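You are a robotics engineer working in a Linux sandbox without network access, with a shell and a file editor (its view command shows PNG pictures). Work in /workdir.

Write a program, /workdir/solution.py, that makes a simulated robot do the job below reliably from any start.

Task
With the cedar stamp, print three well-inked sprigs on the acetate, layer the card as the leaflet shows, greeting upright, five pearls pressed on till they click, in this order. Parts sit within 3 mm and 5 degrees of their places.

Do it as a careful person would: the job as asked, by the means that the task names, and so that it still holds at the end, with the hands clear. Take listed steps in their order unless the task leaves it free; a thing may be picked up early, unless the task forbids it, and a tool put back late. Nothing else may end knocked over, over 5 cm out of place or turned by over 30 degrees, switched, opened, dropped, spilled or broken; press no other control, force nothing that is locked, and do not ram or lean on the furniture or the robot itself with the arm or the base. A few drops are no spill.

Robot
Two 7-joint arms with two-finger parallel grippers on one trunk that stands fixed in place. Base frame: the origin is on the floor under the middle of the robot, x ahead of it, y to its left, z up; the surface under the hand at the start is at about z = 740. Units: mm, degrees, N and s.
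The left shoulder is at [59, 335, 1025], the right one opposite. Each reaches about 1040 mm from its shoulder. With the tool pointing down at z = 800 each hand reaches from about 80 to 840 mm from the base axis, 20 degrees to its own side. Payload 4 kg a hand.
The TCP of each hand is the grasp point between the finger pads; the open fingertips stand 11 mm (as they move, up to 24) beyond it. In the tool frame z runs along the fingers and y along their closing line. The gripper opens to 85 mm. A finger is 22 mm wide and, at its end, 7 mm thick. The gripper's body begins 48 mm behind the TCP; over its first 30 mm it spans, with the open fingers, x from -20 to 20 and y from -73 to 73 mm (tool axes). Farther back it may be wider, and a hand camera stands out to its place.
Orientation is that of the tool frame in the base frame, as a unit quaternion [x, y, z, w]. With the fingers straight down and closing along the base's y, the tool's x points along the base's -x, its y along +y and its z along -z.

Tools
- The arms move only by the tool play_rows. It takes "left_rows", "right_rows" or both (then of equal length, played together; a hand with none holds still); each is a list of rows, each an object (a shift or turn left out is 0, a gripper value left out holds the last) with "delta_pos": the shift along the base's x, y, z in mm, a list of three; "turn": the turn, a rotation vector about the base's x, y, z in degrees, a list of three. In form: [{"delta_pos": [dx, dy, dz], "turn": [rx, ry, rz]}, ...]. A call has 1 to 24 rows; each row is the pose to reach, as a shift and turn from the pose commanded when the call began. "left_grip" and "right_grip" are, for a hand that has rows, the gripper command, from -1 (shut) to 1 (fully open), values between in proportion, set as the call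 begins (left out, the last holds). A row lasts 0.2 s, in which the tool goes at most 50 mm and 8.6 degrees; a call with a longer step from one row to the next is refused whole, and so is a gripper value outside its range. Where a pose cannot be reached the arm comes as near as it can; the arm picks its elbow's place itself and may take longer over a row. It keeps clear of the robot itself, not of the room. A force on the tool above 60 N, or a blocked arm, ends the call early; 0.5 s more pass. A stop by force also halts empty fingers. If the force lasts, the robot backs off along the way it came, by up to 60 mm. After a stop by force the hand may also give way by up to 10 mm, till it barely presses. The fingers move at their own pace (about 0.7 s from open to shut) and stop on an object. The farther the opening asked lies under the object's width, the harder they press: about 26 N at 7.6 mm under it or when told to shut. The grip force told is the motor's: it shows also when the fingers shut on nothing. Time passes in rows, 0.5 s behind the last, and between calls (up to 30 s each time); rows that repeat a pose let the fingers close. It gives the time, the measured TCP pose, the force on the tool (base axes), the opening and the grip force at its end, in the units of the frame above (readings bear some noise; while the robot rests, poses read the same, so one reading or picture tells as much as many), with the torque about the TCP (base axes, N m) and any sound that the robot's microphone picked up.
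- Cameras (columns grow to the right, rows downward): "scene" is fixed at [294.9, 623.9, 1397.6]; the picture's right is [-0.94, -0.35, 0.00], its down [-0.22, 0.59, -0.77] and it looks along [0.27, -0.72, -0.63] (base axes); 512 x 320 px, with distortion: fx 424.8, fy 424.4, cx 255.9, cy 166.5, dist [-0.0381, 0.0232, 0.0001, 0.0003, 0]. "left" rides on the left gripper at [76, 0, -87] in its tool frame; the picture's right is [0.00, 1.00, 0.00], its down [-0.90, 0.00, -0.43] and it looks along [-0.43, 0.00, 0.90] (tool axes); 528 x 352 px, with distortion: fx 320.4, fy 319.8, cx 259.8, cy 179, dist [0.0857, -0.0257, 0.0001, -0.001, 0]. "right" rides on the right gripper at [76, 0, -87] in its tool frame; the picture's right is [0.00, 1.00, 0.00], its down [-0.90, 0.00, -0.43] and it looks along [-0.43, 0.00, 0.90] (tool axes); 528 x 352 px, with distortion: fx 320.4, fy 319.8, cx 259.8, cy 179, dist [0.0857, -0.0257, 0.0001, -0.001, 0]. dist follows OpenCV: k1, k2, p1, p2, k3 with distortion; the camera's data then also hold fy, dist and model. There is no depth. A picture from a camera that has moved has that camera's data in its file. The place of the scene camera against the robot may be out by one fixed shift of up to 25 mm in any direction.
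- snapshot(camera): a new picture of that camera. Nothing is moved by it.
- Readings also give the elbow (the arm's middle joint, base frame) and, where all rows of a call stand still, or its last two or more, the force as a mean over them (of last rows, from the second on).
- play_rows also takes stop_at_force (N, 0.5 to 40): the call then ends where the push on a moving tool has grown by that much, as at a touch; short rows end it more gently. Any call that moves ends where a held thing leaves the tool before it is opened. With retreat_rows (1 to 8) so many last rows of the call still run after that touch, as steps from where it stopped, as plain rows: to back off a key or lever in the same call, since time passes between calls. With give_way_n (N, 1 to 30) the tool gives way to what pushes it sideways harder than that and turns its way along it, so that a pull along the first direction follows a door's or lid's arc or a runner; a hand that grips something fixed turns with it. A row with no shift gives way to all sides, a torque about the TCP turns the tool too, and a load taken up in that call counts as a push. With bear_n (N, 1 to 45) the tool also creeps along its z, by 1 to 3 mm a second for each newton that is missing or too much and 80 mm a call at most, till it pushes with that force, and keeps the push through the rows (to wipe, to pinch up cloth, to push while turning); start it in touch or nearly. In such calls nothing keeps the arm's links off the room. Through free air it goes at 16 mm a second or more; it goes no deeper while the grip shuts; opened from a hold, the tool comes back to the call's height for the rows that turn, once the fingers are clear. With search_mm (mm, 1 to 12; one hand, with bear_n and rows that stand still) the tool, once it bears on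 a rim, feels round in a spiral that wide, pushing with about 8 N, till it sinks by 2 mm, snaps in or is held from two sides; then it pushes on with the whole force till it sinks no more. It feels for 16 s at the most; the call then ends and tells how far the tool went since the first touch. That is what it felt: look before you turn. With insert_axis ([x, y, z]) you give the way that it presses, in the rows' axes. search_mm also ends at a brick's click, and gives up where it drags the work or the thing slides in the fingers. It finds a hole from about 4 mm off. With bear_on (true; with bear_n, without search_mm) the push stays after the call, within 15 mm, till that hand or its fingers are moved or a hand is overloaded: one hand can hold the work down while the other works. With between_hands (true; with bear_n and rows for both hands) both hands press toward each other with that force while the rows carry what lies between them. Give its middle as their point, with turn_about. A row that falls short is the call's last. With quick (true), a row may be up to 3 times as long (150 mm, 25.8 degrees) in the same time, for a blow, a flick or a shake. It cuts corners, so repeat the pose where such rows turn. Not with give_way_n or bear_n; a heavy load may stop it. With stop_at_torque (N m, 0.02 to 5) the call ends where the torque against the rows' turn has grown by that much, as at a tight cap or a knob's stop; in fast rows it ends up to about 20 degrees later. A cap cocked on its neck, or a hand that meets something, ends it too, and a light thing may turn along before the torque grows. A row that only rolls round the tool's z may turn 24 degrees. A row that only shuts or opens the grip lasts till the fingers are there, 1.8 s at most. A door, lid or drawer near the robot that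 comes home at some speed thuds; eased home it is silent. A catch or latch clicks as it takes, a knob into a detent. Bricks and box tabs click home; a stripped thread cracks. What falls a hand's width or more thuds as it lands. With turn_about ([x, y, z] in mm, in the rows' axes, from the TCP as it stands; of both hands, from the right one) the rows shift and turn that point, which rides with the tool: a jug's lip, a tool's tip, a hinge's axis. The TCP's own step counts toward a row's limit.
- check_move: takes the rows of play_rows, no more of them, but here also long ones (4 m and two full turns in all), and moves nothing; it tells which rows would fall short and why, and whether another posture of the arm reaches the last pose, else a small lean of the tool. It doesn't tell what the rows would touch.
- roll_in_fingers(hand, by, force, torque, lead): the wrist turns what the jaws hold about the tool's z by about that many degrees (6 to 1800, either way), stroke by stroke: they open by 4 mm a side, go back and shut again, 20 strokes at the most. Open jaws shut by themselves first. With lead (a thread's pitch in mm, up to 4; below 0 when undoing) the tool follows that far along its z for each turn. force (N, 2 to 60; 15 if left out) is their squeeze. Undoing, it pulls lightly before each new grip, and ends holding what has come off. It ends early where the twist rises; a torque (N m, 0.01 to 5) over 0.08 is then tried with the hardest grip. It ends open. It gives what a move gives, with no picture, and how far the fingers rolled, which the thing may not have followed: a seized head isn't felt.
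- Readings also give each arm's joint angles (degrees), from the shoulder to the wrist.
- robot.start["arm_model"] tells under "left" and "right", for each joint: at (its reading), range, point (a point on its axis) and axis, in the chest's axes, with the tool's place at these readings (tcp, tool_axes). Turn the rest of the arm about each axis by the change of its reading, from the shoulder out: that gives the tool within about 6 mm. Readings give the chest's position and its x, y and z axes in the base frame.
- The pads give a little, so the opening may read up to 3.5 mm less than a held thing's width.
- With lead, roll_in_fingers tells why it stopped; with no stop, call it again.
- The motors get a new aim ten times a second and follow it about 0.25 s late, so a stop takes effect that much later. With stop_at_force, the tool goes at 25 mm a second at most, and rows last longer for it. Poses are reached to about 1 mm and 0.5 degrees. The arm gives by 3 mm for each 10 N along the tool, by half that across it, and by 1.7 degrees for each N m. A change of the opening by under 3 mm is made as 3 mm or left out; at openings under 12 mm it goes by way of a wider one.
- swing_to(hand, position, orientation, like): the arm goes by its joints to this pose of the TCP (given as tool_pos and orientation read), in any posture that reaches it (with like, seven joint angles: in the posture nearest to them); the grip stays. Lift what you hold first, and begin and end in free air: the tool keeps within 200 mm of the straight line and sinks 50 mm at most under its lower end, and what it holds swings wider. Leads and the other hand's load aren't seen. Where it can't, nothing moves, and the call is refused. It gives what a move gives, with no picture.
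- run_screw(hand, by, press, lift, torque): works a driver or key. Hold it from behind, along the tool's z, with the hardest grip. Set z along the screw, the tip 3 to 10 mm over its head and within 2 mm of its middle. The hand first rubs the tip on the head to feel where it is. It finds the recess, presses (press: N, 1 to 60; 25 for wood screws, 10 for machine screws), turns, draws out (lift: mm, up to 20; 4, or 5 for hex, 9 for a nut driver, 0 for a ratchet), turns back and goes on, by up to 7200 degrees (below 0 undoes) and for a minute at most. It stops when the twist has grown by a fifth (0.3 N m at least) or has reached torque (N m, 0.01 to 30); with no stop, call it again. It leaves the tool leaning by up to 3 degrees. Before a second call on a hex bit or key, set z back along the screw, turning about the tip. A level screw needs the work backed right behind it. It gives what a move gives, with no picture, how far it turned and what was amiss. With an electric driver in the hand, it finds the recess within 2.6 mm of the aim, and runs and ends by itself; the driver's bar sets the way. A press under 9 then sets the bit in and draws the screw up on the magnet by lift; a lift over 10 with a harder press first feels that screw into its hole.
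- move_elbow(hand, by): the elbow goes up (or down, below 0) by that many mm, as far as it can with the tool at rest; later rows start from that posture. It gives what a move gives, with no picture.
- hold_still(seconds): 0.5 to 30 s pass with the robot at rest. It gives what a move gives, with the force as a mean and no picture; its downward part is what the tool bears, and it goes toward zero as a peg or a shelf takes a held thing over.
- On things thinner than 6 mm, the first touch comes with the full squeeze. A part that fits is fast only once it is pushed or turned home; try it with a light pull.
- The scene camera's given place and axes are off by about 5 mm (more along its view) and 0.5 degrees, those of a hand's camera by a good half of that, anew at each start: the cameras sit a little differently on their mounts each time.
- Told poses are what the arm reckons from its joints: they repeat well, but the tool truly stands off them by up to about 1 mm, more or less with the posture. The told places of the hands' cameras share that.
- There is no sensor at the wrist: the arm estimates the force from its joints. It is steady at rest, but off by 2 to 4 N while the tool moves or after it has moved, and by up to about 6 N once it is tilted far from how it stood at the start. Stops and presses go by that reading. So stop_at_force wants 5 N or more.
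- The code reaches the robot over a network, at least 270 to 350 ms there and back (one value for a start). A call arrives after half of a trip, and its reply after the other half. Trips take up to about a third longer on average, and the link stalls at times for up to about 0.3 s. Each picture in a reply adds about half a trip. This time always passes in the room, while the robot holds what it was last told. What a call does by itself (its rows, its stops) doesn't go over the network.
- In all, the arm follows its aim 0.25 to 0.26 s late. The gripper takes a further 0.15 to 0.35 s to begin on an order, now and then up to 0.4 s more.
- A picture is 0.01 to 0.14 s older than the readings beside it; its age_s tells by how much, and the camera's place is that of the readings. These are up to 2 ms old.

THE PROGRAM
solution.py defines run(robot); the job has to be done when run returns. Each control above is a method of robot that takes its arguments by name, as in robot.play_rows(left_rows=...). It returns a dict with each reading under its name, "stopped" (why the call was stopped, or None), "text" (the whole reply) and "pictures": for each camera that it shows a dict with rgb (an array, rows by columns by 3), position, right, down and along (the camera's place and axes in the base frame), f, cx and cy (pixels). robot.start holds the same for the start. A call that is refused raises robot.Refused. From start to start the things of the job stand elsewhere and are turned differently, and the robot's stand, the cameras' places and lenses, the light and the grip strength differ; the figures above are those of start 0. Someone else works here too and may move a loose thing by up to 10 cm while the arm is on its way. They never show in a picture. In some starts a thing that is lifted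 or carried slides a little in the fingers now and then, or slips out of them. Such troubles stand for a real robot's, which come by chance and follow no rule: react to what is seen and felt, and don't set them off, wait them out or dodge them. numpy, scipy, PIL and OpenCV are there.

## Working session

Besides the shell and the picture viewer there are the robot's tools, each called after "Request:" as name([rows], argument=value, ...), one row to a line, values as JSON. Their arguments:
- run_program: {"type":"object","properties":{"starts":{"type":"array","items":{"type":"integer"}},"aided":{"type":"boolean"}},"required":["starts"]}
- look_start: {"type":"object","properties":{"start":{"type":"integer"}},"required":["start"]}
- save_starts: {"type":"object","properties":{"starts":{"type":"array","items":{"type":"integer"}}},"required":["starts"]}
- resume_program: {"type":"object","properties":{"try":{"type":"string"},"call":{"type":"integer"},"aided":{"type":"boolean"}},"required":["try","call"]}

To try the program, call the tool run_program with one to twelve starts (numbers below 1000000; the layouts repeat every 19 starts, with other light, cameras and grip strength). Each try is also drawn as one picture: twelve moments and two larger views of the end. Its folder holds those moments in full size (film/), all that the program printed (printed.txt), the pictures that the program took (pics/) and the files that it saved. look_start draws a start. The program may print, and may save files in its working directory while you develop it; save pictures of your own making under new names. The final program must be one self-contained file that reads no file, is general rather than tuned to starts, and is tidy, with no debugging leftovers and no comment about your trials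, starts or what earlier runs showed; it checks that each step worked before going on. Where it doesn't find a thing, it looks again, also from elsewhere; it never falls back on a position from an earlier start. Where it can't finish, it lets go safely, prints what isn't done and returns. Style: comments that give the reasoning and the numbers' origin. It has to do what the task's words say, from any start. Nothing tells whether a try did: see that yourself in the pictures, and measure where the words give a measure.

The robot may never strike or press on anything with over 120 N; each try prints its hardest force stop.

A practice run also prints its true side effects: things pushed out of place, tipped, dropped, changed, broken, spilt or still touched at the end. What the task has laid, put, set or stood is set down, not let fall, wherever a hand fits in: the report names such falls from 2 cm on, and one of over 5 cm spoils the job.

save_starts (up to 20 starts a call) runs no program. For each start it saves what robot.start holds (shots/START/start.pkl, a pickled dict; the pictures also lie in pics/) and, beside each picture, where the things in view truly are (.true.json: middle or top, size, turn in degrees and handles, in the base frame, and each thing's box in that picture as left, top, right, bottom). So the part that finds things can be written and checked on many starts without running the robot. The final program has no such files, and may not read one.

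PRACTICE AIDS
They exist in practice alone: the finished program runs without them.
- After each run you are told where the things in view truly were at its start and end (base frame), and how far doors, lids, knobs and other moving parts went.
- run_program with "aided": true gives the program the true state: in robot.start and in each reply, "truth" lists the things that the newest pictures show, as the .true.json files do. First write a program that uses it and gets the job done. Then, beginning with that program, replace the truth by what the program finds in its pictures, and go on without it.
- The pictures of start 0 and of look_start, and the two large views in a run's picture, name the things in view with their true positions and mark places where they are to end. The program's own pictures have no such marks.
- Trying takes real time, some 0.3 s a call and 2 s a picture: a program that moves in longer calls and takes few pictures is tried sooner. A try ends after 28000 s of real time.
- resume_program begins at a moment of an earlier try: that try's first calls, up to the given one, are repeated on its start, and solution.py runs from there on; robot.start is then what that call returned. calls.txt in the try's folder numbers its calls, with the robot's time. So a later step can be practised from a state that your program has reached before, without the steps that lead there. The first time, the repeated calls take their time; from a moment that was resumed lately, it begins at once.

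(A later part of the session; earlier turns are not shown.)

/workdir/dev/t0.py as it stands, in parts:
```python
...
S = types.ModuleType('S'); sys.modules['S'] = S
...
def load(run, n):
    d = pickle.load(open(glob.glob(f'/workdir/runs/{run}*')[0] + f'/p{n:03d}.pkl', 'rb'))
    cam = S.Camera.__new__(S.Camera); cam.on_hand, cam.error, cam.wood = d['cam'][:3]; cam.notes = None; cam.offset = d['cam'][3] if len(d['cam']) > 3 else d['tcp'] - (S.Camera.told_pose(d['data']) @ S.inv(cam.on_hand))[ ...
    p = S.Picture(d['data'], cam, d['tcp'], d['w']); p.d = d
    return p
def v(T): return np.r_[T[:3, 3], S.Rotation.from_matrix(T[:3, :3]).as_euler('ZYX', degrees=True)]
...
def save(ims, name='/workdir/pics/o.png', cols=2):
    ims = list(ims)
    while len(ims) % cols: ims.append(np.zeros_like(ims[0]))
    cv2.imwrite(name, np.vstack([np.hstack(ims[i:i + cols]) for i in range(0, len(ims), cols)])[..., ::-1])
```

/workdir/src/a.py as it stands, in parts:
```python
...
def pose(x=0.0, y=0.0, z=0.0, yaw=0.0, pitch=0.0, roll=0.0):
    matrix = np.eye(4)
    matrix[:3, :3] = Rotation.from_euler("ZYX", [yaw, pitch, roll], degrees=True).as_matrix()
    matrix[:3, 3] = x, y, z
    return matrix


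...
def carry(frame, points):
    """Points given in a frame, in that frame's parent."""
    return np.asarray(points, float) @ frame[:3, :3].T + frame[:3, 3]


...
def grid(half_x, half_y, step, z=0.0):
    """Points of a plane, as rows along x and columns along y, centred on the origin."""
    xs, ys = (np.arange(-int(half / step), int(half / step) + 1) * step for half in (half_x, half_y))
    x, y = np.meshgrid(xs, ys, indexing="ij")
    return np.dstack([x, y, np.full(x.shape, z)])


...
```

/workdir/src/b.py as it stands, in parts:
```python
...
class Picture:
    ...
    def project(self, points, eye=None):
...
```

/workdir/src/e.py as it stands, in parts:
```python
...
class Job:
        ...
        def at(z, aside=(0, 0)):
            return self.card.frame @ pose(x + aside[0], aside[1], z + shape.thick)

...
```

Request:
run_program(starts=[0,2,4,8], aided=true)

```text
start 0: the program ran to its end; ended at 981 s after 555 calls; force stops 0; side effects: none; picture: runs/028_start0/film.png
truly, at the start (base frame, mm): cedar stamp middle [670.0, 165.0, 758.0], turned -90.0 degrees; framed acetate window middle [540.0, 110.0, 750.0], turned -90.0 degrees; red ribbon band middle [660.0, -290.0, 757.0], turned -90.0 degrees; green spacer band middle [738.0, -290.0, 757.0], turned -90.0 degrees; gold card frame middle [540.0, -290.0, 757.0], turned -90.0 degrees; cream greeting band middle [495.0, -90.0, 757.0], turned -90.0 degrees; white holly band middle [742.0, -90.0, 761.0], turned -90.0 degrees; large red pearl middle [740.0, 40.0, 754.0], turned -90.0 degrees; large red pearl middle [675.0, 40.0, 754.0], turned -90.0 degrees; large red pearl middle [740.0, 98.0, 754.0], turned -90.0 degrees; large red pearl middle [675.0, 98.0, 754.0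], turned -90.0 degrees; large red pearl middle [720.0, 294.0, 748.0], turned 62.0 degrees; music paper card back middle [620.0, -90.0, 764.0], turned -90.0 degrees; card project board middle [620.0, -90.0, 755.0], turned -90.0 degrees; green ink pad middle [565.0, 290.0, 748.0], turned -90.0 degrees
truly, at the end (base frame, mm): framed acetate window middle [621.0, -92.0, 760.0], turned -90.0 degrees; red ribbon band middle [575.0, -91.0, 753.0], turned -90.0 degrees; green spacer band middle [674.0, -91.0, 753.0], turned -89.0 degrees; gold card frame middle [621.0, -91.0, 767.0], turned -90.0 degrees; cream greeting band middle [565.0, -91.0, 771.0], turned -90.0 degrees; white holly band middle [678.0, -91.0, 775.0], turned -90.0 degrees; large red pearl middle [565.0, -35.0, 782.0], turned -106.0 degrees; large red pearl middle [677.0, -147.0, 782.0], turned 16.0 degrees; large red pearl middle [565.0, -147.0, 782.0], turned -46.0 degrees; large red pearl middle [678.0, -91.0, 781.0], turned 0.0 degrees; large red pearl middle [677.0, -35.0, 782.0], turned -17.0 degrees; music paper card back middle [621.0, -91.0, 764.0], turned -90.0 degrees; card project board middle [620.0, -90.0, 755.0], turned -90.0 degrees; green ink pad middle [562.0, 292.0, 748.0], turned -90.0 degrees; card leaflet middle [931.0, -132.0, 873.0], turned -90.0 degrees
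done: the sprigs
the green band slipped out of the fingers
done: the green band
the red band slipped out of the fingers
done: the red band
done: the acetate window
done: the gold frame
the holly band slipped out of the fingers
done: the holly band
the greeting band slipped out of the fingers
done: the greeting band
the pearl slipped out of the fingers
the pearl slipped out of the fingers
the pearl slipped out of the fingers
the pearl slipped out of the fingers
done: the pearls

start 2: the program ran to its end; ended at 752 s after 429 calls; force stops 0; side effects: none; picture: runs/028_start2/film.png
truly, at the start (base frame, mm): cedar stamp middle [670.0, 315.0, 758.0], turned -90.0 degrees; framed acetate window middle [540.0, 260.0, 750.0], turned -90.0 degrees; red ribbon band middle [660.0, -140.0, 757.0], turned -90.0 degrees; green spacer band middle [738.0, -140.0, 757.0], turned -90.0 degrees; gold card frame middle [540.0, -140.0, 757.0], turned -90.0 degrees; cream greeting band middle [495.0, 60.0, 757.0], turned -90.0 degrees; white holly band middle [717.0, 84.0, 757.0], turned -86.0 degrees; large red pearl middle [740.0, 190.0, 754.0], turned -90.0 degrees; large red pearl middle [675.0, 190.0, 754.0], turned -90.0 degrees; large red pearl middle [740.0, 248.0, 754.0], turned -90.0 degrees; large red pearl middle [675.0, 248.0, 754.0], turned -90.0 degrees; large red pearl middle [740.0, 306.0, 754.0], turned -90.0 degrees; green ink pad middle [565.0, 440.0, 748.0], turned -90.0 degrees; music paper card back middle [620.0, 60.0, 764.0], turned -90.0 degrees; card project board middle [620.0, 60.0, 755.0], turned -90.0 degrees
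truly, at the end (base frame, mm): cedar stamp middle [695.0, 327.0, 758.0], turned -88.0 degrees; framed acetate window middle [617.0, 59.0, 760.0], turned -91.0 degrees; red ribbon band middle [571.0, 59.0, 753.0], turned -90.0 degrees; green spacer band middle [670.0, 58.0, 753.0], turned -90.0 degrees; gold card frame middle [618.0, 59.0, 767.0], turned -91.0 degrees; cream greeting band middle [494.0, 60.0, 757.0], turned -90.0 degrees; white holly band middle [713.0, 83.0, 752.0], turned -89.0 degrees; large red pearl middle [739.0, 190.0, 754.0], turned -90.0 degrees; large red pearl middle [674.0, 190.0, 754.0], turned -90.0 degrees; large red pearl middle [739.0, 248.0, 754.0], turned -90.0 degrees; large red pearl middle [674.0, 248.0, 754.0], turned -90.0 degrees; large red pearl middle [739.0, 306.0, 754.0], turned -90.0 degrees; red napkin middle [564.0, -395.0, 757.0], its own corners [[630.0, -298.0, 745.0], [587.0, -364.0, 740.0], [487.0, -490.0, 741.0], [609.0, -383.0, 778.0]], 28% lying open; green ink pad middle [562.0, 439.0, 748.0], turned -90.0 degrees; folded cream t-shirt middle [773.0, -393.0, 771.0], turned -89.0 degrees; folded cream t-shirt middle [767.0, -388.0, 750.0], turned -91.0 degrees
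done: the sprigs
the green band slipped out of the fingers
done: the green band
the red band slipped out of the fingers
done: the red band
the acetate window slipped out of the fingers
done: the acetate window
the gold frame slipped out of the fingers
done: the gold frame
the holly band could not be gripped; not done: the holly band, the greeting band, the pearls

start 4: the program ran to its end; ended at 447 s after 242 calls; force stops 0; side effects: none; picture: runs/028_start4/film.png
truly, at the start (base frame, mm): cedar stamp middle [670.0, 165.0, 758.0], turned -90.0 degrees; framed acetate window middle [540.0, 110.0, 750.0], turned -90.0 degrees; red ribbon band middle [660.0, -290.0, 757.0], turned -90.0 degrees; green spacer band middle [738.0, -290.0, 757.0], turned -90.0 degrees; gold card frame middle [540.0, -290.0, 757.0], turned -90.0 degrees; cream greeting band middle [495.0, -90.0, 757.0], turned -90.0 degrees; white holly band middle [753.0, -55.0, 761.0], turned 86.0 degrees; large red pearl middle [740.0, 40.0, 754.0], turned -90.0 degrees; large red pearl middle [675.0, 40.0, 754.0], turned -90.0 degrees; large red pearl middle [740.0, 98.0, 754.0], turned -90.0 degrees; large red pearl middle [675.0, 98.0, 754.0], turned -90.0 degrees; large red pearl middle [679.0, 285.0, 748.0], turned -27.0 degrees; music paper card back middle [620.0, -90.0, 764.0], turned -90.0 degrees; card project board middle [620.0, -90.0, 755.0], turned -90.0 degrees; green ink pad middle [565.0, 290.0, 748.0], turned -90.0 degrees; card leaflet middle [908.0, -90.0, 873.0], turned -90.0 degrees
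truly, at the end (base frame, mm): cedar stamp middle [689.0, 157.0, 758.0], turned -90.0 degrees; framed acetate window middle [560.0, 101.0, 750.0], turned -90.0 degrees; green spacer band middle [684.0, -132.0, 756.0], turned -85.0 degrees; gold card frame middle [563.0, -311.0, 757.0], turned -96.0 degrees; white holly band middle [774.0, -62.0, 761.0], turned 87.0 degrees; large red pearl middle [761.0, 32.0, 754.0], turned -89.0 degrees; large red pearl middle [696.0, 32.0, 754.0], turned -90.0 degrees; large red pearl middle [760.0, 90.0, 754.0], turned -90.0 degrees; large red pearl middle [695.0, 90.0, 754.0], turned -89.0 degrees; large red pearl middle [679.0, 285.0, 748.0], turned -27.0 degrees; red napkin middle [564.0, -545.0, 757.0], its own corners [[629.0, -448.0, 745.0], [587.0, -514.0, 740.0], [487.0, -640.0, 741.0], [609.0, -533.0, 778.0]], 28% lying open; green ink pad middle [565.0, 290.0, 748.0], turned -91.0 degrees; music paper card back middle [632.0, -136.0, 767.0], turned -86.0 degrees; folded cream t-shirt middle [773.0, -543.0, 771.0], turned -89.0 degrees; folded cream t-shirt middle [766.0, -538.0, 750.0], turned -91.0 degrees; card project board middle [642.0, -99.0, 755.0], turned -90.0 degrees
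done: the sprigs
done: the green band
the red band slipped out of the fingers
the right arm cannot get to [574. -91. 812.]; not done: the red band, the acetate window, the gold frame, the holly band, the greeting band, the pearls

start 8: the program ran to its end; ended at 626 s after 360 calls; force stops 0; side effects: none; picture: runs/028_start8/film.png
truly, at the start (base frame, mm): cedar stamp middle [670.0, 265.0, 758.0], turned -90.0 degrees; framed acetate window middle [540.0, 210.0, 750.0], turned -90.0 degrees; red ribbon band middle [660.0, -190.0, 757.0], turned -90.0 degrees; green spacer band middle [738.0, -190.0, 757.0], turned -90.0 degrees; gold card frame middle [540.0, -190.0, 757.0], turned -90.0 degrees; cream greeting band middle [495.0, 10.0, 757.0], turned -90.0 degrees; white holly band middle [742.0, 10.0, 761.0], turned -90.0 degrees; large red pearl middle [740.0, 140.0, 754.0], turned -90.0 degrees; large red pearl middle [675.0, 140.0, 754.0], turned -90.0 degrees; large red pearl middle [740.0, 198.0, 754.0], turned -90.0 degrees; large red pearl middle [675.0, 198.0, 754.0], turned -90.0 degrees; large red pearl middle [693.0, 395.0, 748.0], turned 14.0 degrees; green ink pad middle [565.0, 390.0, 748.0], turned -90.0 degrees; music paper card back middle [620.0, 10.0, 764.0], turned -90.0 degrees; card project board middle [620.0, 10.0, 755.0], turned -90.0 degrees
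truly, at the end (base frame, mm): cedar stamp middle [670.0, 264.0, 758.0], turned -90.0 degrees; framed acetate window middle [540.0, 210.0, 750.0], turned -90.0 degrees; red ribbon band middle [583.0, -33.0, 759.0], turned -97.0 degrees; green spacer band middle [660.0, 5.0, 756.0], turned -94.0 degrees; gold card frame middle [539.0, -190.0, 757.0], turned -90.0 degrees; cream greeting band middle [495.0, 10.0, 757.0], turned -90.0 degrees; white holly band middle [742.0, 10.0, 761.0], turned -90.0 degrees; large red pearl middle [740.0, 140.0, 754.0], turned -90.0 degrees; large red pearl middle [675.0, 140.0, 754.0], turned -90.0 degrees; large red pearl middle [740.0, 198.0, 754.0], turned -90.0 degrees; large red pearl middle [675.0, 198.0, 754.0], turned -90.0 degrees; large red pearl middle [693.0, 395.0, 748.0], turned 14.0 degrees; red napkin middle [564.0, -445.0, 757.0], its own corners [[629.0, -348.0, 745.0], [587.0, -414.0, 740.0], [487.0, -540.0, 741.0], [609.0, -433.0, 778.0]], 28% lying open; green ink pad middle [563.0, 392.0, 748.0], turned -91.0 degrees; folded cream t-shirt middle [773.0, -443.0, 771.0], turned -89.0 degrees; folded cream t-shirt middle [766.0, -438.0, 750.0], turned -91.0 degrees
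done: the sprigs
the green band slipped out of the fingers
done: the green band
the red band slipped out of the fingers
the red band does not go down on its pegs; not done: the red band, the acetate window, the gold frame, the holly band, the greeting band, the pearls
```

```bash
cd /workdir && grep -v "\] look " runs/028_start2/dev.log | awk '/plan holly/{f=1} f' | cut -c1-178 | head -64; grep "spot holly" runs/028_start2/dev.log | head -1 | cut -c1-170
```

```text
[334 t615] plan holly band left [ -0.     1.66  19.29 -90.    -4.     0.  ]
[335 t621]   . l 22 {'left_grip': -0.17647058823529416} [698.0, 84.0, 829.6] F [0.1, 0.0, -1.4] w 34.9 0.1 J7 -81.7 
[336 t623]   . l 3 {'left_grip': -0.17647058823529416} [717.3, 86.2, 827.7] F [0.9, -1.1, 1.2] w 34.9 0.0 J7 -102.8 
[337 t623] spot holly band True [714.8   82.59 751.12   2.39  -1.09  -1.34] m0.73 s1.00 TRUE [713.0, 83.0, 756.0] y3.0 t24 z[746.0, 766.0]
[338 t625]   . l 3  [714.4, 84.1, 787.2] F [-0.1, 0.3, 3.2] w 34.9 0.0 J7 -100.8 
[339 t625] look_closer holly band True [714.79  83.03 752.66   2.49  -9.96  -0.72] m0.74 s1.00 TRUE [713.0, 83.0, 756.0] y3.0 t23 z[746.0, 766.0]
[340 t627]   . l 2  [712.0, 84.6, 790.6] F [-3.2, 1.0, 11.6] w 35.2 0.8 J7 -98.4 
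[341 t628]   . l 1  [712.5, 84.3, 790.3] F [-5.4, 2.3, 20.6] w 36.0 2.4 J7 -98.4 
[342 t629]   . l 1  [713.0, 84.0, 790.0] F [-5.5, 1.8, 29.2] w 36.0 3.1 J7 -98.4 
[343 t630]   . l 1  [713.5, 83.6, 789.8] F [-6.7, 2.3, 37.2] w 36.4 3.5 J7 -98.3 
[344 t632]   . l 1  [713.3, 83.6, 789.9] F [-6.0, 1.5, 44.4] w 36.0 2.4 J7 -98.5 
[345 t633]   . l 1  [712.6, 84.4, 785.9] F [-0.5, -0.6, -1.2] w 36.7 0.4 J7 -98.6 ['stops so far: 1', 'stopped in row 1 (left hand): the arm was blocked (hand on something outsid
[346 t636]   . l 9 {'stop_at_force': 6} [714.5, 84.1, 780.4] F [2.7, 0.7, -0.5] w 34.3 0.0 J7 -98.2 ['stops so far: 1', "stopped in row 9 (left hand): the force on the tool chang
[347 t638]   . l 4  [712.1, 83.4, 835.2] F [1.2, -0.1, -0.2] w 34.9 0.1 J7 -99.5 ['stops so far: 1']
[347 t638] plan holly band left [  0.   -18.    19.35 -90.     0.     0.  ]
[348 t639]   . l 1 {'left_grip': -0.17647058823529416} [711.8, 64.8, 826.8] F [0.2, -0.1, -0.9] w 34.9 0.1 J7 -105.1 ['stops so far: 1']
[349 t639] spot holly band True [714.88  83.21 752.82   2.38 -13.19  -1.1 ] m0.78 s0.92 TRUE [713.0, 83.0, 756.0] y2.0 t23 z[746.0, 766.0]
[350 t641]   . l 3  [711.6, 65.5, 792.2] F [-0.1, 0.0, 3.5] w 34.9 0.0 J7 -103.4 ['stops so far: 1']
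[351 t641] look_closer holly band True [714.45  83.24 752.66   2.45 -19.41  -1.32] m0.85 s0.91 TRUE [713.0, 83.0, 756.0] y2.0 t23 z[746.0, 766.0]
[352 t643]   . l 1  [710.7, 65.1, 792.0] F [-1.9, -0.9, 13.4] w 35.5 0.0 J7 -100.9 ['stops so far: 1']
[353 t644]   . l 1  [708.2, 64.9, 777.0] F [2.3, -2.4, 7.3] w 37.6 0.0 J7 -101.1 ['stops so far: 1']
[354 t646]   . l 1  [708.7, 65.0, 778.9] F [4.6, -4.1, 1.9] w 36.4 0.0 J7 -100.4 ['stops so far: 1']
[355 t648]   . l 1  [708.0, 67.2, 782.6] F [2.9, -1.3, 1.5] w 35.5 0.0 J7 -100.7 ['stops so far: 1']
[356 t649]   . l 1  [709.1, 66.8, 783.1] F [2.7, 0.2, 2.0] w 34.9 0.0 J7 -100.3 ['stops so far: 1']
[357 t650]   . l 1  [709.6, 66.6, 783.2] F [2.7, 1.4, 1.9] w 34.9 0.1 J7 -100.4 ['stops so far: 1']
[358 t652]   . l 7 {'stop_at_force': 6} [712.3, 64.6, 779.3] F [3.2, -1.9, 0.5] w 34.3 0.0 J7 -100.9 ['stops so far: 1', "stopped in row 7 (left hand): the force on the tool chan
[359 t654]   . l 4  [710.0, 64.6, 833.4] F [0.3, -0.9, -1.2] w 34.9 0.0 J7 -101.8 ['stops so far: 1']
[359 t654] plan holly band left [  0.    18.    19.35 -90.     0.     0.  ]
[360 t655]   . l 2 {'left_grip': -0.17647058823529416} [707.5, 101.3, 826.5] F [0.6, -1.5, -0.7] w 34.9 0.0 J7 -97.2 ['stops so far: 1']
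[361 t655] spot holly band False [714.45  83.24 752.66   2.45 -19.41  -1.32] m0.37 s0.81 TRUE [713.0, 83.0, 752.0] y1.0 t0 z[746.0, 758.0]
[362 t657]   . l 1  [707.4, 101.6, 845.9] F [0.7, -1.2, -1.4] w 34.9 0.1 J7 -97.8 ['stops so far: 1']
[363 t662]   . l 22 {'left_grip': 1.0} [630.8, 64.8, 916.8] F [1.1, -0.3, -0.6] w 85.2 0.0 J7 38.4 ['stops so far: 1']
[364 t664]   . l 3 {'left_grip': 1.0} [619.9, 60.1, 926.2] F [-1.7, -0.5, -0.9] w 85.2 0.1 J7 58.5 ['stops so far: 1']
[365 t664] spot holly band True [713.79  83.43 748.82   1.     1.46   0.14] m1.00 s1.00 TRUE [713.0, 83.0, 752.0] y1.0 t0 z[746.0, 758.0]
[365 t664] search SEARCHED holly band
[365 t664] plan holly band left [  0.    18.    19.35 -90.     0.     0.  ]
[366 t670]   . l 22 {'left_grip': -0.17647058823529416} [703.4, 96.5, 837.7] F [0.5, -0.1, 0.0] w 34.9 0.0 J7 -83.7 ['stops so far: 1']
[367 t672]   . l 3 {'left_grip': -0.17647058823529416} [713.5, 101.2, 825.8] F [-0.6, 1.4, 0.8] w 34.9 0.0 J7 -104.8 ['stops so far: 1']
[368 t673]   . l 1 {'left_grip': -0.17647058823529416} [714.3, 100.9, 823.8] F [0.5, 0.5, 0.3] w 34.9 0.1 J7 -104.6 ['stops so far: 1']
[369 t673] spot holly band True [713.3   83.18 748.4    0.95   0.77  -0.66] m1.00 s1.00 TRUE [713.0, 83.0, 752.0] y1.0 t0 z[746.0, 758.0]
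[370 t675]   . l 3  [713.9, 101.3, 785.3] F [1.4, -0.4, 2.6] w 34.9 0.2 J7 -102.9 ['stops so far: 1']
[371 t675] look_closer holly band True [713.38  83.26 749.3    0.95   0.     0.  ] m1.00 s1.00 TRUE [713.0, 83.0, 752.0] y1.0 t0 z[746.0, 758.0]
[372 t676]   . l 1  [714.0, 101.5, 785.2] F [0.2, -0.3, 8.4] w 35.2 1.0 J7 -103.2 ['stops so far: 1']
[373 t678]   . l 1  [714.3, 101.3, 785.1] F [-0.4, -0.2, 14.7] w 35.2 1.4 J7 -103.4 ['stops so far: 1']
[374 t679]   . l 1  [714.2, 101.0, 784.8] F [1.6, 0.5, 19.5] w 35.2 1.6 J7 -103.5 ['stops so far: 1']
[375 t680]   . l 1  [714.4, 100.9, 784.9] F [1.2, 0.7, 23.2] w 35.5 1.5 J7 -103.4 ['stops so far: 1']
[376 t681]   . l 1  [714.2, 100.8, 784.9] F [2.7, 0.5, 27.4] w 35.2 1.5 J7 -103.4 ['stops so far: 1']
[377 t682]   . l 1  [714.3, 100.9, 784.8] F [1.9, 0.2, 33.0] w 35.5 2.4 J7 -103.6 ['stops so far: 1']
[378 t684]   . l 10 {'stop_at_force': 6} [715.0, 101.1, 783.0] F [1.2, -0.8, -0.4] w 34.9 0.1 J7 -103.7 ['stops so far: 1', "stopped in row 5 (left hand): the force on the tool c
[379 t686]   . l 4  [714.9, 100.9, 838.3] F [0.4, -0.6, -0.5] w 34.9 0.0 J7 -104.4 ['stops so far: 1']
[379 t686] plan holly band left [ -0.     1.66  19.29 -90.    -4.     0.  ]
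[380 t687]   . l 1 {'left_grip': -0.17647058823529416} [713.4, 84.8, 827.5] F [-0.1, -1.0, 0.6] w 34.9 0.0 J7 -103.3 ['stops so far: 1']
[381 t689]   . l 1 {'left_grip': -0.17647058823529416} [713.5, 84.8, 823.1] F [0.4, -1.0, 0.9] w 34.9 0.0 J7 -103.2 ['stops so far: 1']
[382 t689] spot holly band True [713.51  83.1  748.77   0.95   0.01  -0.64] m1.00 s1.00 TRUE [713.0, 83.0, 752.0] y1.0 t0 z[746.0, 758.0]
[383 t691]   . l 3  [713.6, 86.0, 784.9] F [0.5, 0.8, 0.2] w 34.3 0.1 J7 -102.1 ['stops so far: 1']
[384 t691] look_closer holly band True [713.48  83.12 749.19   0.97   0.     0.  ] m1.00 s1.00 TRUE [713.0, 83.0, 752.0] y1.0 t0 z[746.0, 758.0]
[385 t693]   . l 1  [713.8, 84.4, 781.1] F [1.8, 1.3, 1.6] w 34.3 0.0 J7 -102.1 ['stops so far: 1']
[386 t695]   . l 7 {'stop_at_force': 6} [713.9, 83.6, 778.9] F [0.4, 0.9, 1.1] w 34.0 0.0 J7 -102.4 ['stops so far: 1', "stopped in row 6 (left hand): the force on the tool chang
[387 t697]   . l 4  [712.9, 84.8, 833.3] F [-0.8, 0.5, -1.0] w 34.9 0.1 J7 -103.4 ['stops so far: 1']
[387 t697] plan holly band left [ -0.   -16.34  19.29 -90.    -4.     0.  ]
[388 t698]   . l 1 {'left_grip': -0.17647058823529416} [713.8, 66.8, 827.3] F [-0.2, 0.5, -0.3] w 34.9 0.0 J7 -105.6 ['stops so far: 1']
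[389 t699]   . l 1 {'left_grip': -0.17647058823529416} [713.4, 66.0, 823.1] F [-0.2, 0.0, -1.9] w 34.9 0.2 J7 -105.1 ['stops so far: 1']
[390 t699] spot holly band True [713.46  83.31 749.14   0.98  -0.01  -0.49] m1.00 s0.90 TRUE [713.0, 83.0, 752.0] y1.0 t0 z[746.0, 758.0]
[391 t701]   . l 3  [714.3, 67.5, 786.3] F [1.5, 0.4, 2.3] w 34.9 0.7 J7 -104.2 ['stops so far: 1']
[37 t91] spot holly band True [716.81  83.63 753.57   4.25   0.7   -3.25] m1.00 s1.00 TRUE [717.0, 84.0, 757.0] y4.0 t4 z[746.0, 768.0]
```

```bash
cd /workdir && for s in 4 8; do echo == $s; grep -v "\] look " runs/028_start$s/dev.log | awk '/FORCED DROP red/{f=1} f' | cut -c1-178 | head -30; done
```

```text
== 4
[197 t374] FORCED DROP red band [ 611.22 -176.97  794.77   -0.23    0.      0.  ]
[198 t375]   . r 1  [610.9, -176.6, 846.2] F [-0.7, 0.2, -1.9] w 56.4 0.1 J7 71.2 
[199 t377]   . r 3 {'right_grip': 1.0} [619.8, -200.2, 925.5] F [-0.3, -0.5, -1.5] w 85.2 0.2 J7 73.9 
[200 t377] spot red band True [ 631.3  -222.95  757.94   -0.16    1.09   -3.38] m0.97 s1.00 TRUE [631.0, -222.0, 756.0] y0.0 t2 z[751.0, 762.0]
[200 t377] search SEARCHED red band
[200 t377] plan red band right [  0.    18.    16.75 -90.     0.     0.  ]
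[201 t379]   . r 3 {'right_grip': 0.2705882352941176} [632.1, -204.0, 828.7] F [0.4, -0.4, -0.3] w 54.4 0.0 J7 71.5 
[202 t379] spot red band True [ 631.28 -223.87  758.05   -0.06    0.19   -2.73] m0.98 s1.00 TRUE [631.0, -222.0, 756.0] y0.0 t2 z[751.0, 762.0]
[203 t381]   . r 3  [631.7, -205.2, 790.7] F [-1.7, -0.9, -1.2] w 54.4 0.1 J7 71.2 
[204 t381] look_closer red band True [ 631.31 -223.86  758.13   -0.08    0.18   -2.69] m0.97 s0.93 TRUE [631.0, -222.0, 756.0] y0.0 t2 z[751.0, 762.0]
[205 t383]   . r 1  [630.8, -205.2, 784.9] F [-1.3, -1.0, -0.3] w 54.4 0.1 J7 71.1 
[206 t385]   . r 8 {'stop_at_force': 6} [631.3, -205.0, 773.9] F [-1.8, -0.3, 0.0] w 54.4 0.0 J7 70.8 
[207 t388]   . r 1 {'right_grip': -0.17340153452685425} [631.4, -205.0, 774.2] F [-1.8, -0.4, 0.0] w 42.0 13.7 J7 70.8 
[208 t389]   . r 3  [631.5, -205.1, 786.3] F [-0.5, -0.7, -2.2] w 42.0 13.5 J7 71.7 
[208 t389] pick red band right hold [ 18.09  -0.11 -16.94  89.93   0.27  -0.02] sq 13.5
[209 t390]   . r 1  [631.9, -204.8, 810.6] F [1.0, -0.7, -0.7] w 42.0 13.3 J7 71.9 
[210 t392]   . r 5  [574.4, -73.7, 813.0] F [-1.2, -0.5, -1.0] w 42.0 13.4 J7 59.3 
[211 t392] measure_hold red band True [ 18.07  -0.31 -16.86  89.78  -0.16   0.19] m0.97 s0.51 n133 at [573.8  -91.19 796.05  -0.29] TRUE [574.0, -90.0, 794.0] y0.0 t1 z[791.0, 79
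[211 t392] track_card True [620.87 -91.8  751.18  -0.08   0.01  -0.  ] m0.44 s0.32 TRUE [621.0, -90.0, 764.0] y0.0 t0 z[746.0, 782.0]
[212 t394]   . r 1  [574.1, -73.1, 807.8] F [-2.1, 0.2, -0.7] w 42.0 13.7 J7 59.5 
[213 t395]   . r 1  [574.4, -73.8, 807.6] F [-2.1, -0.4, -1.1] w 42.0 13.2 J7 60.2 
[214 t398]   . r 10 {'stop_at_force': 6} [574.8, -73.3, 798.4] F [-0.3, -0.3, -0.5] w 42.0 14.1 J7 59.7 
[215 t399]   . r 1  [574.6, -73.3, 798.3] F [-0.9, -0.8, -0.5] w 42.0 13.8 J7 59.1 
[216 t400]   . r 1  [574.7, -73.3, 798.4] F [-0.9, -0.8, -0.6] w 42.0 13.3 J7 59.1 
[217 t402]   . r 9 {'stop_at_force': 6} [575.2, -73.3, 793.7] F [-1.2, -0.2, 2.0] w 42.0 14.0 J7 59.8 
[218 t402] measure_hold red band True [ 17.79  -0.32 -16.47  89.72   0.42  -0.17] m0.96 s0.51 n134 at [575.16 -91.33 777.58   0.16] TRUE [575.0, -90.0, 776.0] y0.0 t1 z[772.0, 77
[218 t402] hangs_level => True
[219 t408]   . r 22 {'stop_at_force': 6} [574.8, -74.1, 778.3] F [-1.4, -0.5, -0.7] w 42.0 13.5 J7 59.8 ["stopped in row 20 (right hand): the force on the tool changed by as much
[220 t411]   . r 11  [574.8, -73.1, 809.5] F [-0.3, 2.5, -2.7] w 42.0 14.0 J7 60.1 
[221 t411] measure_hold red band True [ 16.9   -0.19 -14.25  89.52   2.32  -7.25] m0.84 s0.50 n135 at [575.07 -90.12 795.14   0.12] TRUE [575.0, -90.0, 794.0] y1.0 t7 z[782.0, 80
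== 8
[220 t415] FORCED DROP red band [572.68   9.34 794.81  -0.07   0.08   0.24]
[221 t416]   . r 1  [572.5, 9.4, 845.3] F [-0.5, 0.1, -0.5] w 56.0 0.0 J7 56.9 
[222 t420]   . r 11  [450.9, -409.1, 999.0] F [0.4, 0.2, -0.3] w 56.4 0.0 J7 102.6 
[223 t424]   . l 13 {'left_grip': 1.0} [620.6, 11.4, 926.4] F [-1.4, -0.3, -0.3] w 84.8 0.1 J7 55.6 
[224 t424] spot red band True [592.16 -35.39 755.89   0.21   0.52  -0.18] m0.98 s0.66 TRUE [592.0, -35.0, 753.0] y0.0 t0 z[751.0, 756.0]
[224 t424] search SEARCHED red band
[224 t424] plan red band left [ -0.   -19.55  16.7   90.    -4.     0.  ]
[225 t426]   . l 4 {'left_grip': 0.2705882352941176} [591.9, -54.8, 827.1] F [-0.9, 1.2, -0.4] w 54.0 0.1 J7 48.1 
[226 t426] spot red band True [591.8  -34.71 755.28   0.19   0.14   0.13] m1.00 s1.00 TRUE [592.0, -35.0, 753.0] y0.0 t0 z[751.0, 756.0]
[227 t428]   . l 3  [592.2, -55.5, 800.3] F [-4.1, 2.2, 18.6] w 55.2 5.2 J7 47.5 
[228 t428] look_closer red band True [591.88 -34.68 754.96   0.22   0.     0.  ] m0.99 s1.00 TRUE [592.0, -35.0, 753.0] y0.0 t0 z[751.0, 756.0]
[229 t431]   . l 2  [594.0, -54.9, 773.4] F [2.5, -3.6, 2.5] w 55.5 0.1 J7 46.1 
[230 t432]   . l 1  [590.8, -54.9, 780.9] F [4.1, -3.2, -2.0] w 55.2 0.1 J7 47.1 
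[231 t433]   . l 1  [589.7, -54.2, 782.8] F [1.8, -4.1, -1.8] w 55.2 0.0 J7 47.0 
[232 t435]   . l 1  [593.0, -54.0, 783.1] F [1.0, -3.5, -0.3] w 54.5 0.0 J7 47.2 
[233 t436]   . l 1  [593.2, -54.0, 783.1] F [1.1, -3.5, -0.1] w 54.5 0.2 J7 47.2 
[234 t437]   . l 1  [592.9, -54.1, 782.9] F [1.7, -2.8, -0.3] w 54.0 0.0 J7 47.1 
[235 t439]   . l 8 {'stop_at_force': 6} [592.2, -54.2, 780.9] F [0.3, -1.4, 0.0] w 54.5 0.1 J7 46.7 ["stopped in row 5 (left hand): the force on the tool changed by as much as wa
[236 t441]   . l 4  [592.0, -52.4, 835.4] F [-0.1, 0.6, -1.0] w 54.5 0.0 J7 47.5 
[236 t441] plan red band left [-0.   -3.1  16.54 90.   -8.    0.  ]
[237 t442]   . l 1 {'left_grip': 0.2705882352941176} [591.4, -38.5, 826.6] F [-0.2, 0.1, 1.7] w 54.5 0.0 J7 47.4 
[238 t442] spot red band True [582.72 -31.53 760.22  -6.7    0.9   -1.43] m0.97 s1.00 TRUE [583.0, -32.0, 758.0] y-7.0 t2 z[754.0, 763.0]
[238 t442] plan red band left [ 0.    0.   16.75 90.    0.    0.  ]
[239 t444]   . l 2 {'left_grip': 0.2705882352941176} [582.7, -30.7, 831.7] F [0.4, 0.9, 0.0] w 54.5 0.0 J7 56.0 
[240 t444] spot red band True [582.46 -31.62 759.95  -6.67   1.49  -1.08] m0.99 s1.00 TRUE [583.0, -32.0, 758.0] y-7.0 t2 z[754.0, 763.0]
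[241 t447]   . l 3  [583.4, -31.4, 793.3] F [-0.2, -0.8, -0.5] w 54.5 0.1 J7 56.4 
[242 t447] look_closer red band True [582.49 -31.63 760.04  -6.68   1.5   -1.24] m0.94 s1.00 TRUE [583.0, -32.0, 758.0] y-7.0 t2 z[754.0, 763.0]
[243 t448]   . l 1  [583.3, -31.7, 788.4] F [0.7, -0.1, 1.2] w 54.5 0.0 J7 56.4 
[244 t451]   . l 8 {'stop_at_force': 6} [583.4, -31.1, 776.0] F [0.1, 0.1, 0.6] w 54.5 0.1 J7 56.4 
[245 t452]   . l 1 {'left_grip': -0.13039802747446294} [583.3, -31.0, 777.5] F [0.3, -0.8, 2.5] w 42.0 17.1 J7 56.1 
```

```bash
cd /workdir/dev && cat > t1.py <<'E'
from t0 import *
import glob
run='027_start10'
n=len(glob.glob(f'/workdir/runs/{run}/p*.pkl'))
p=load(run,n); p0=load(run,16)
print(v(p.d['card']), v(p0.d['card']))
def rect(p,B,hx,hy,z,step,cy=0):
    g=S.grid(hx,hy,step,z)[::-1,::-1]+[0,cy,0]
    im=p.at(p.rgb,p.project(S.carry(B,g))).astype(np.uint8).copy()
    for x in range(-180,181,20):
        for y in range(-300,301,20):
            i,j=int((hx-x)/step),int((hy+cy-y)/step)
            if 0<=i<im.shape[0] and 0<=j<im.shape[1]: cv2.circle(im,(j,i),2 if x%100==0 and y%100==0 else 1,(0,0,255),-1)
    return im
B=S.pose(623,-43,746)
a=rect(p,B,190,190,9,0.4,-90)
b=rect(p0,S.pose(620,-40,746),95,95,8,0.2)
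save([a,b[:a.shape[0],:a.shape[1]]])
E
python t1.py
```

```text
[623.86 -43.02 749.72  -0.19  -0.01   0.  ] [619.93 -40.48 751.12  -0.23  -0.01   0.05]
```

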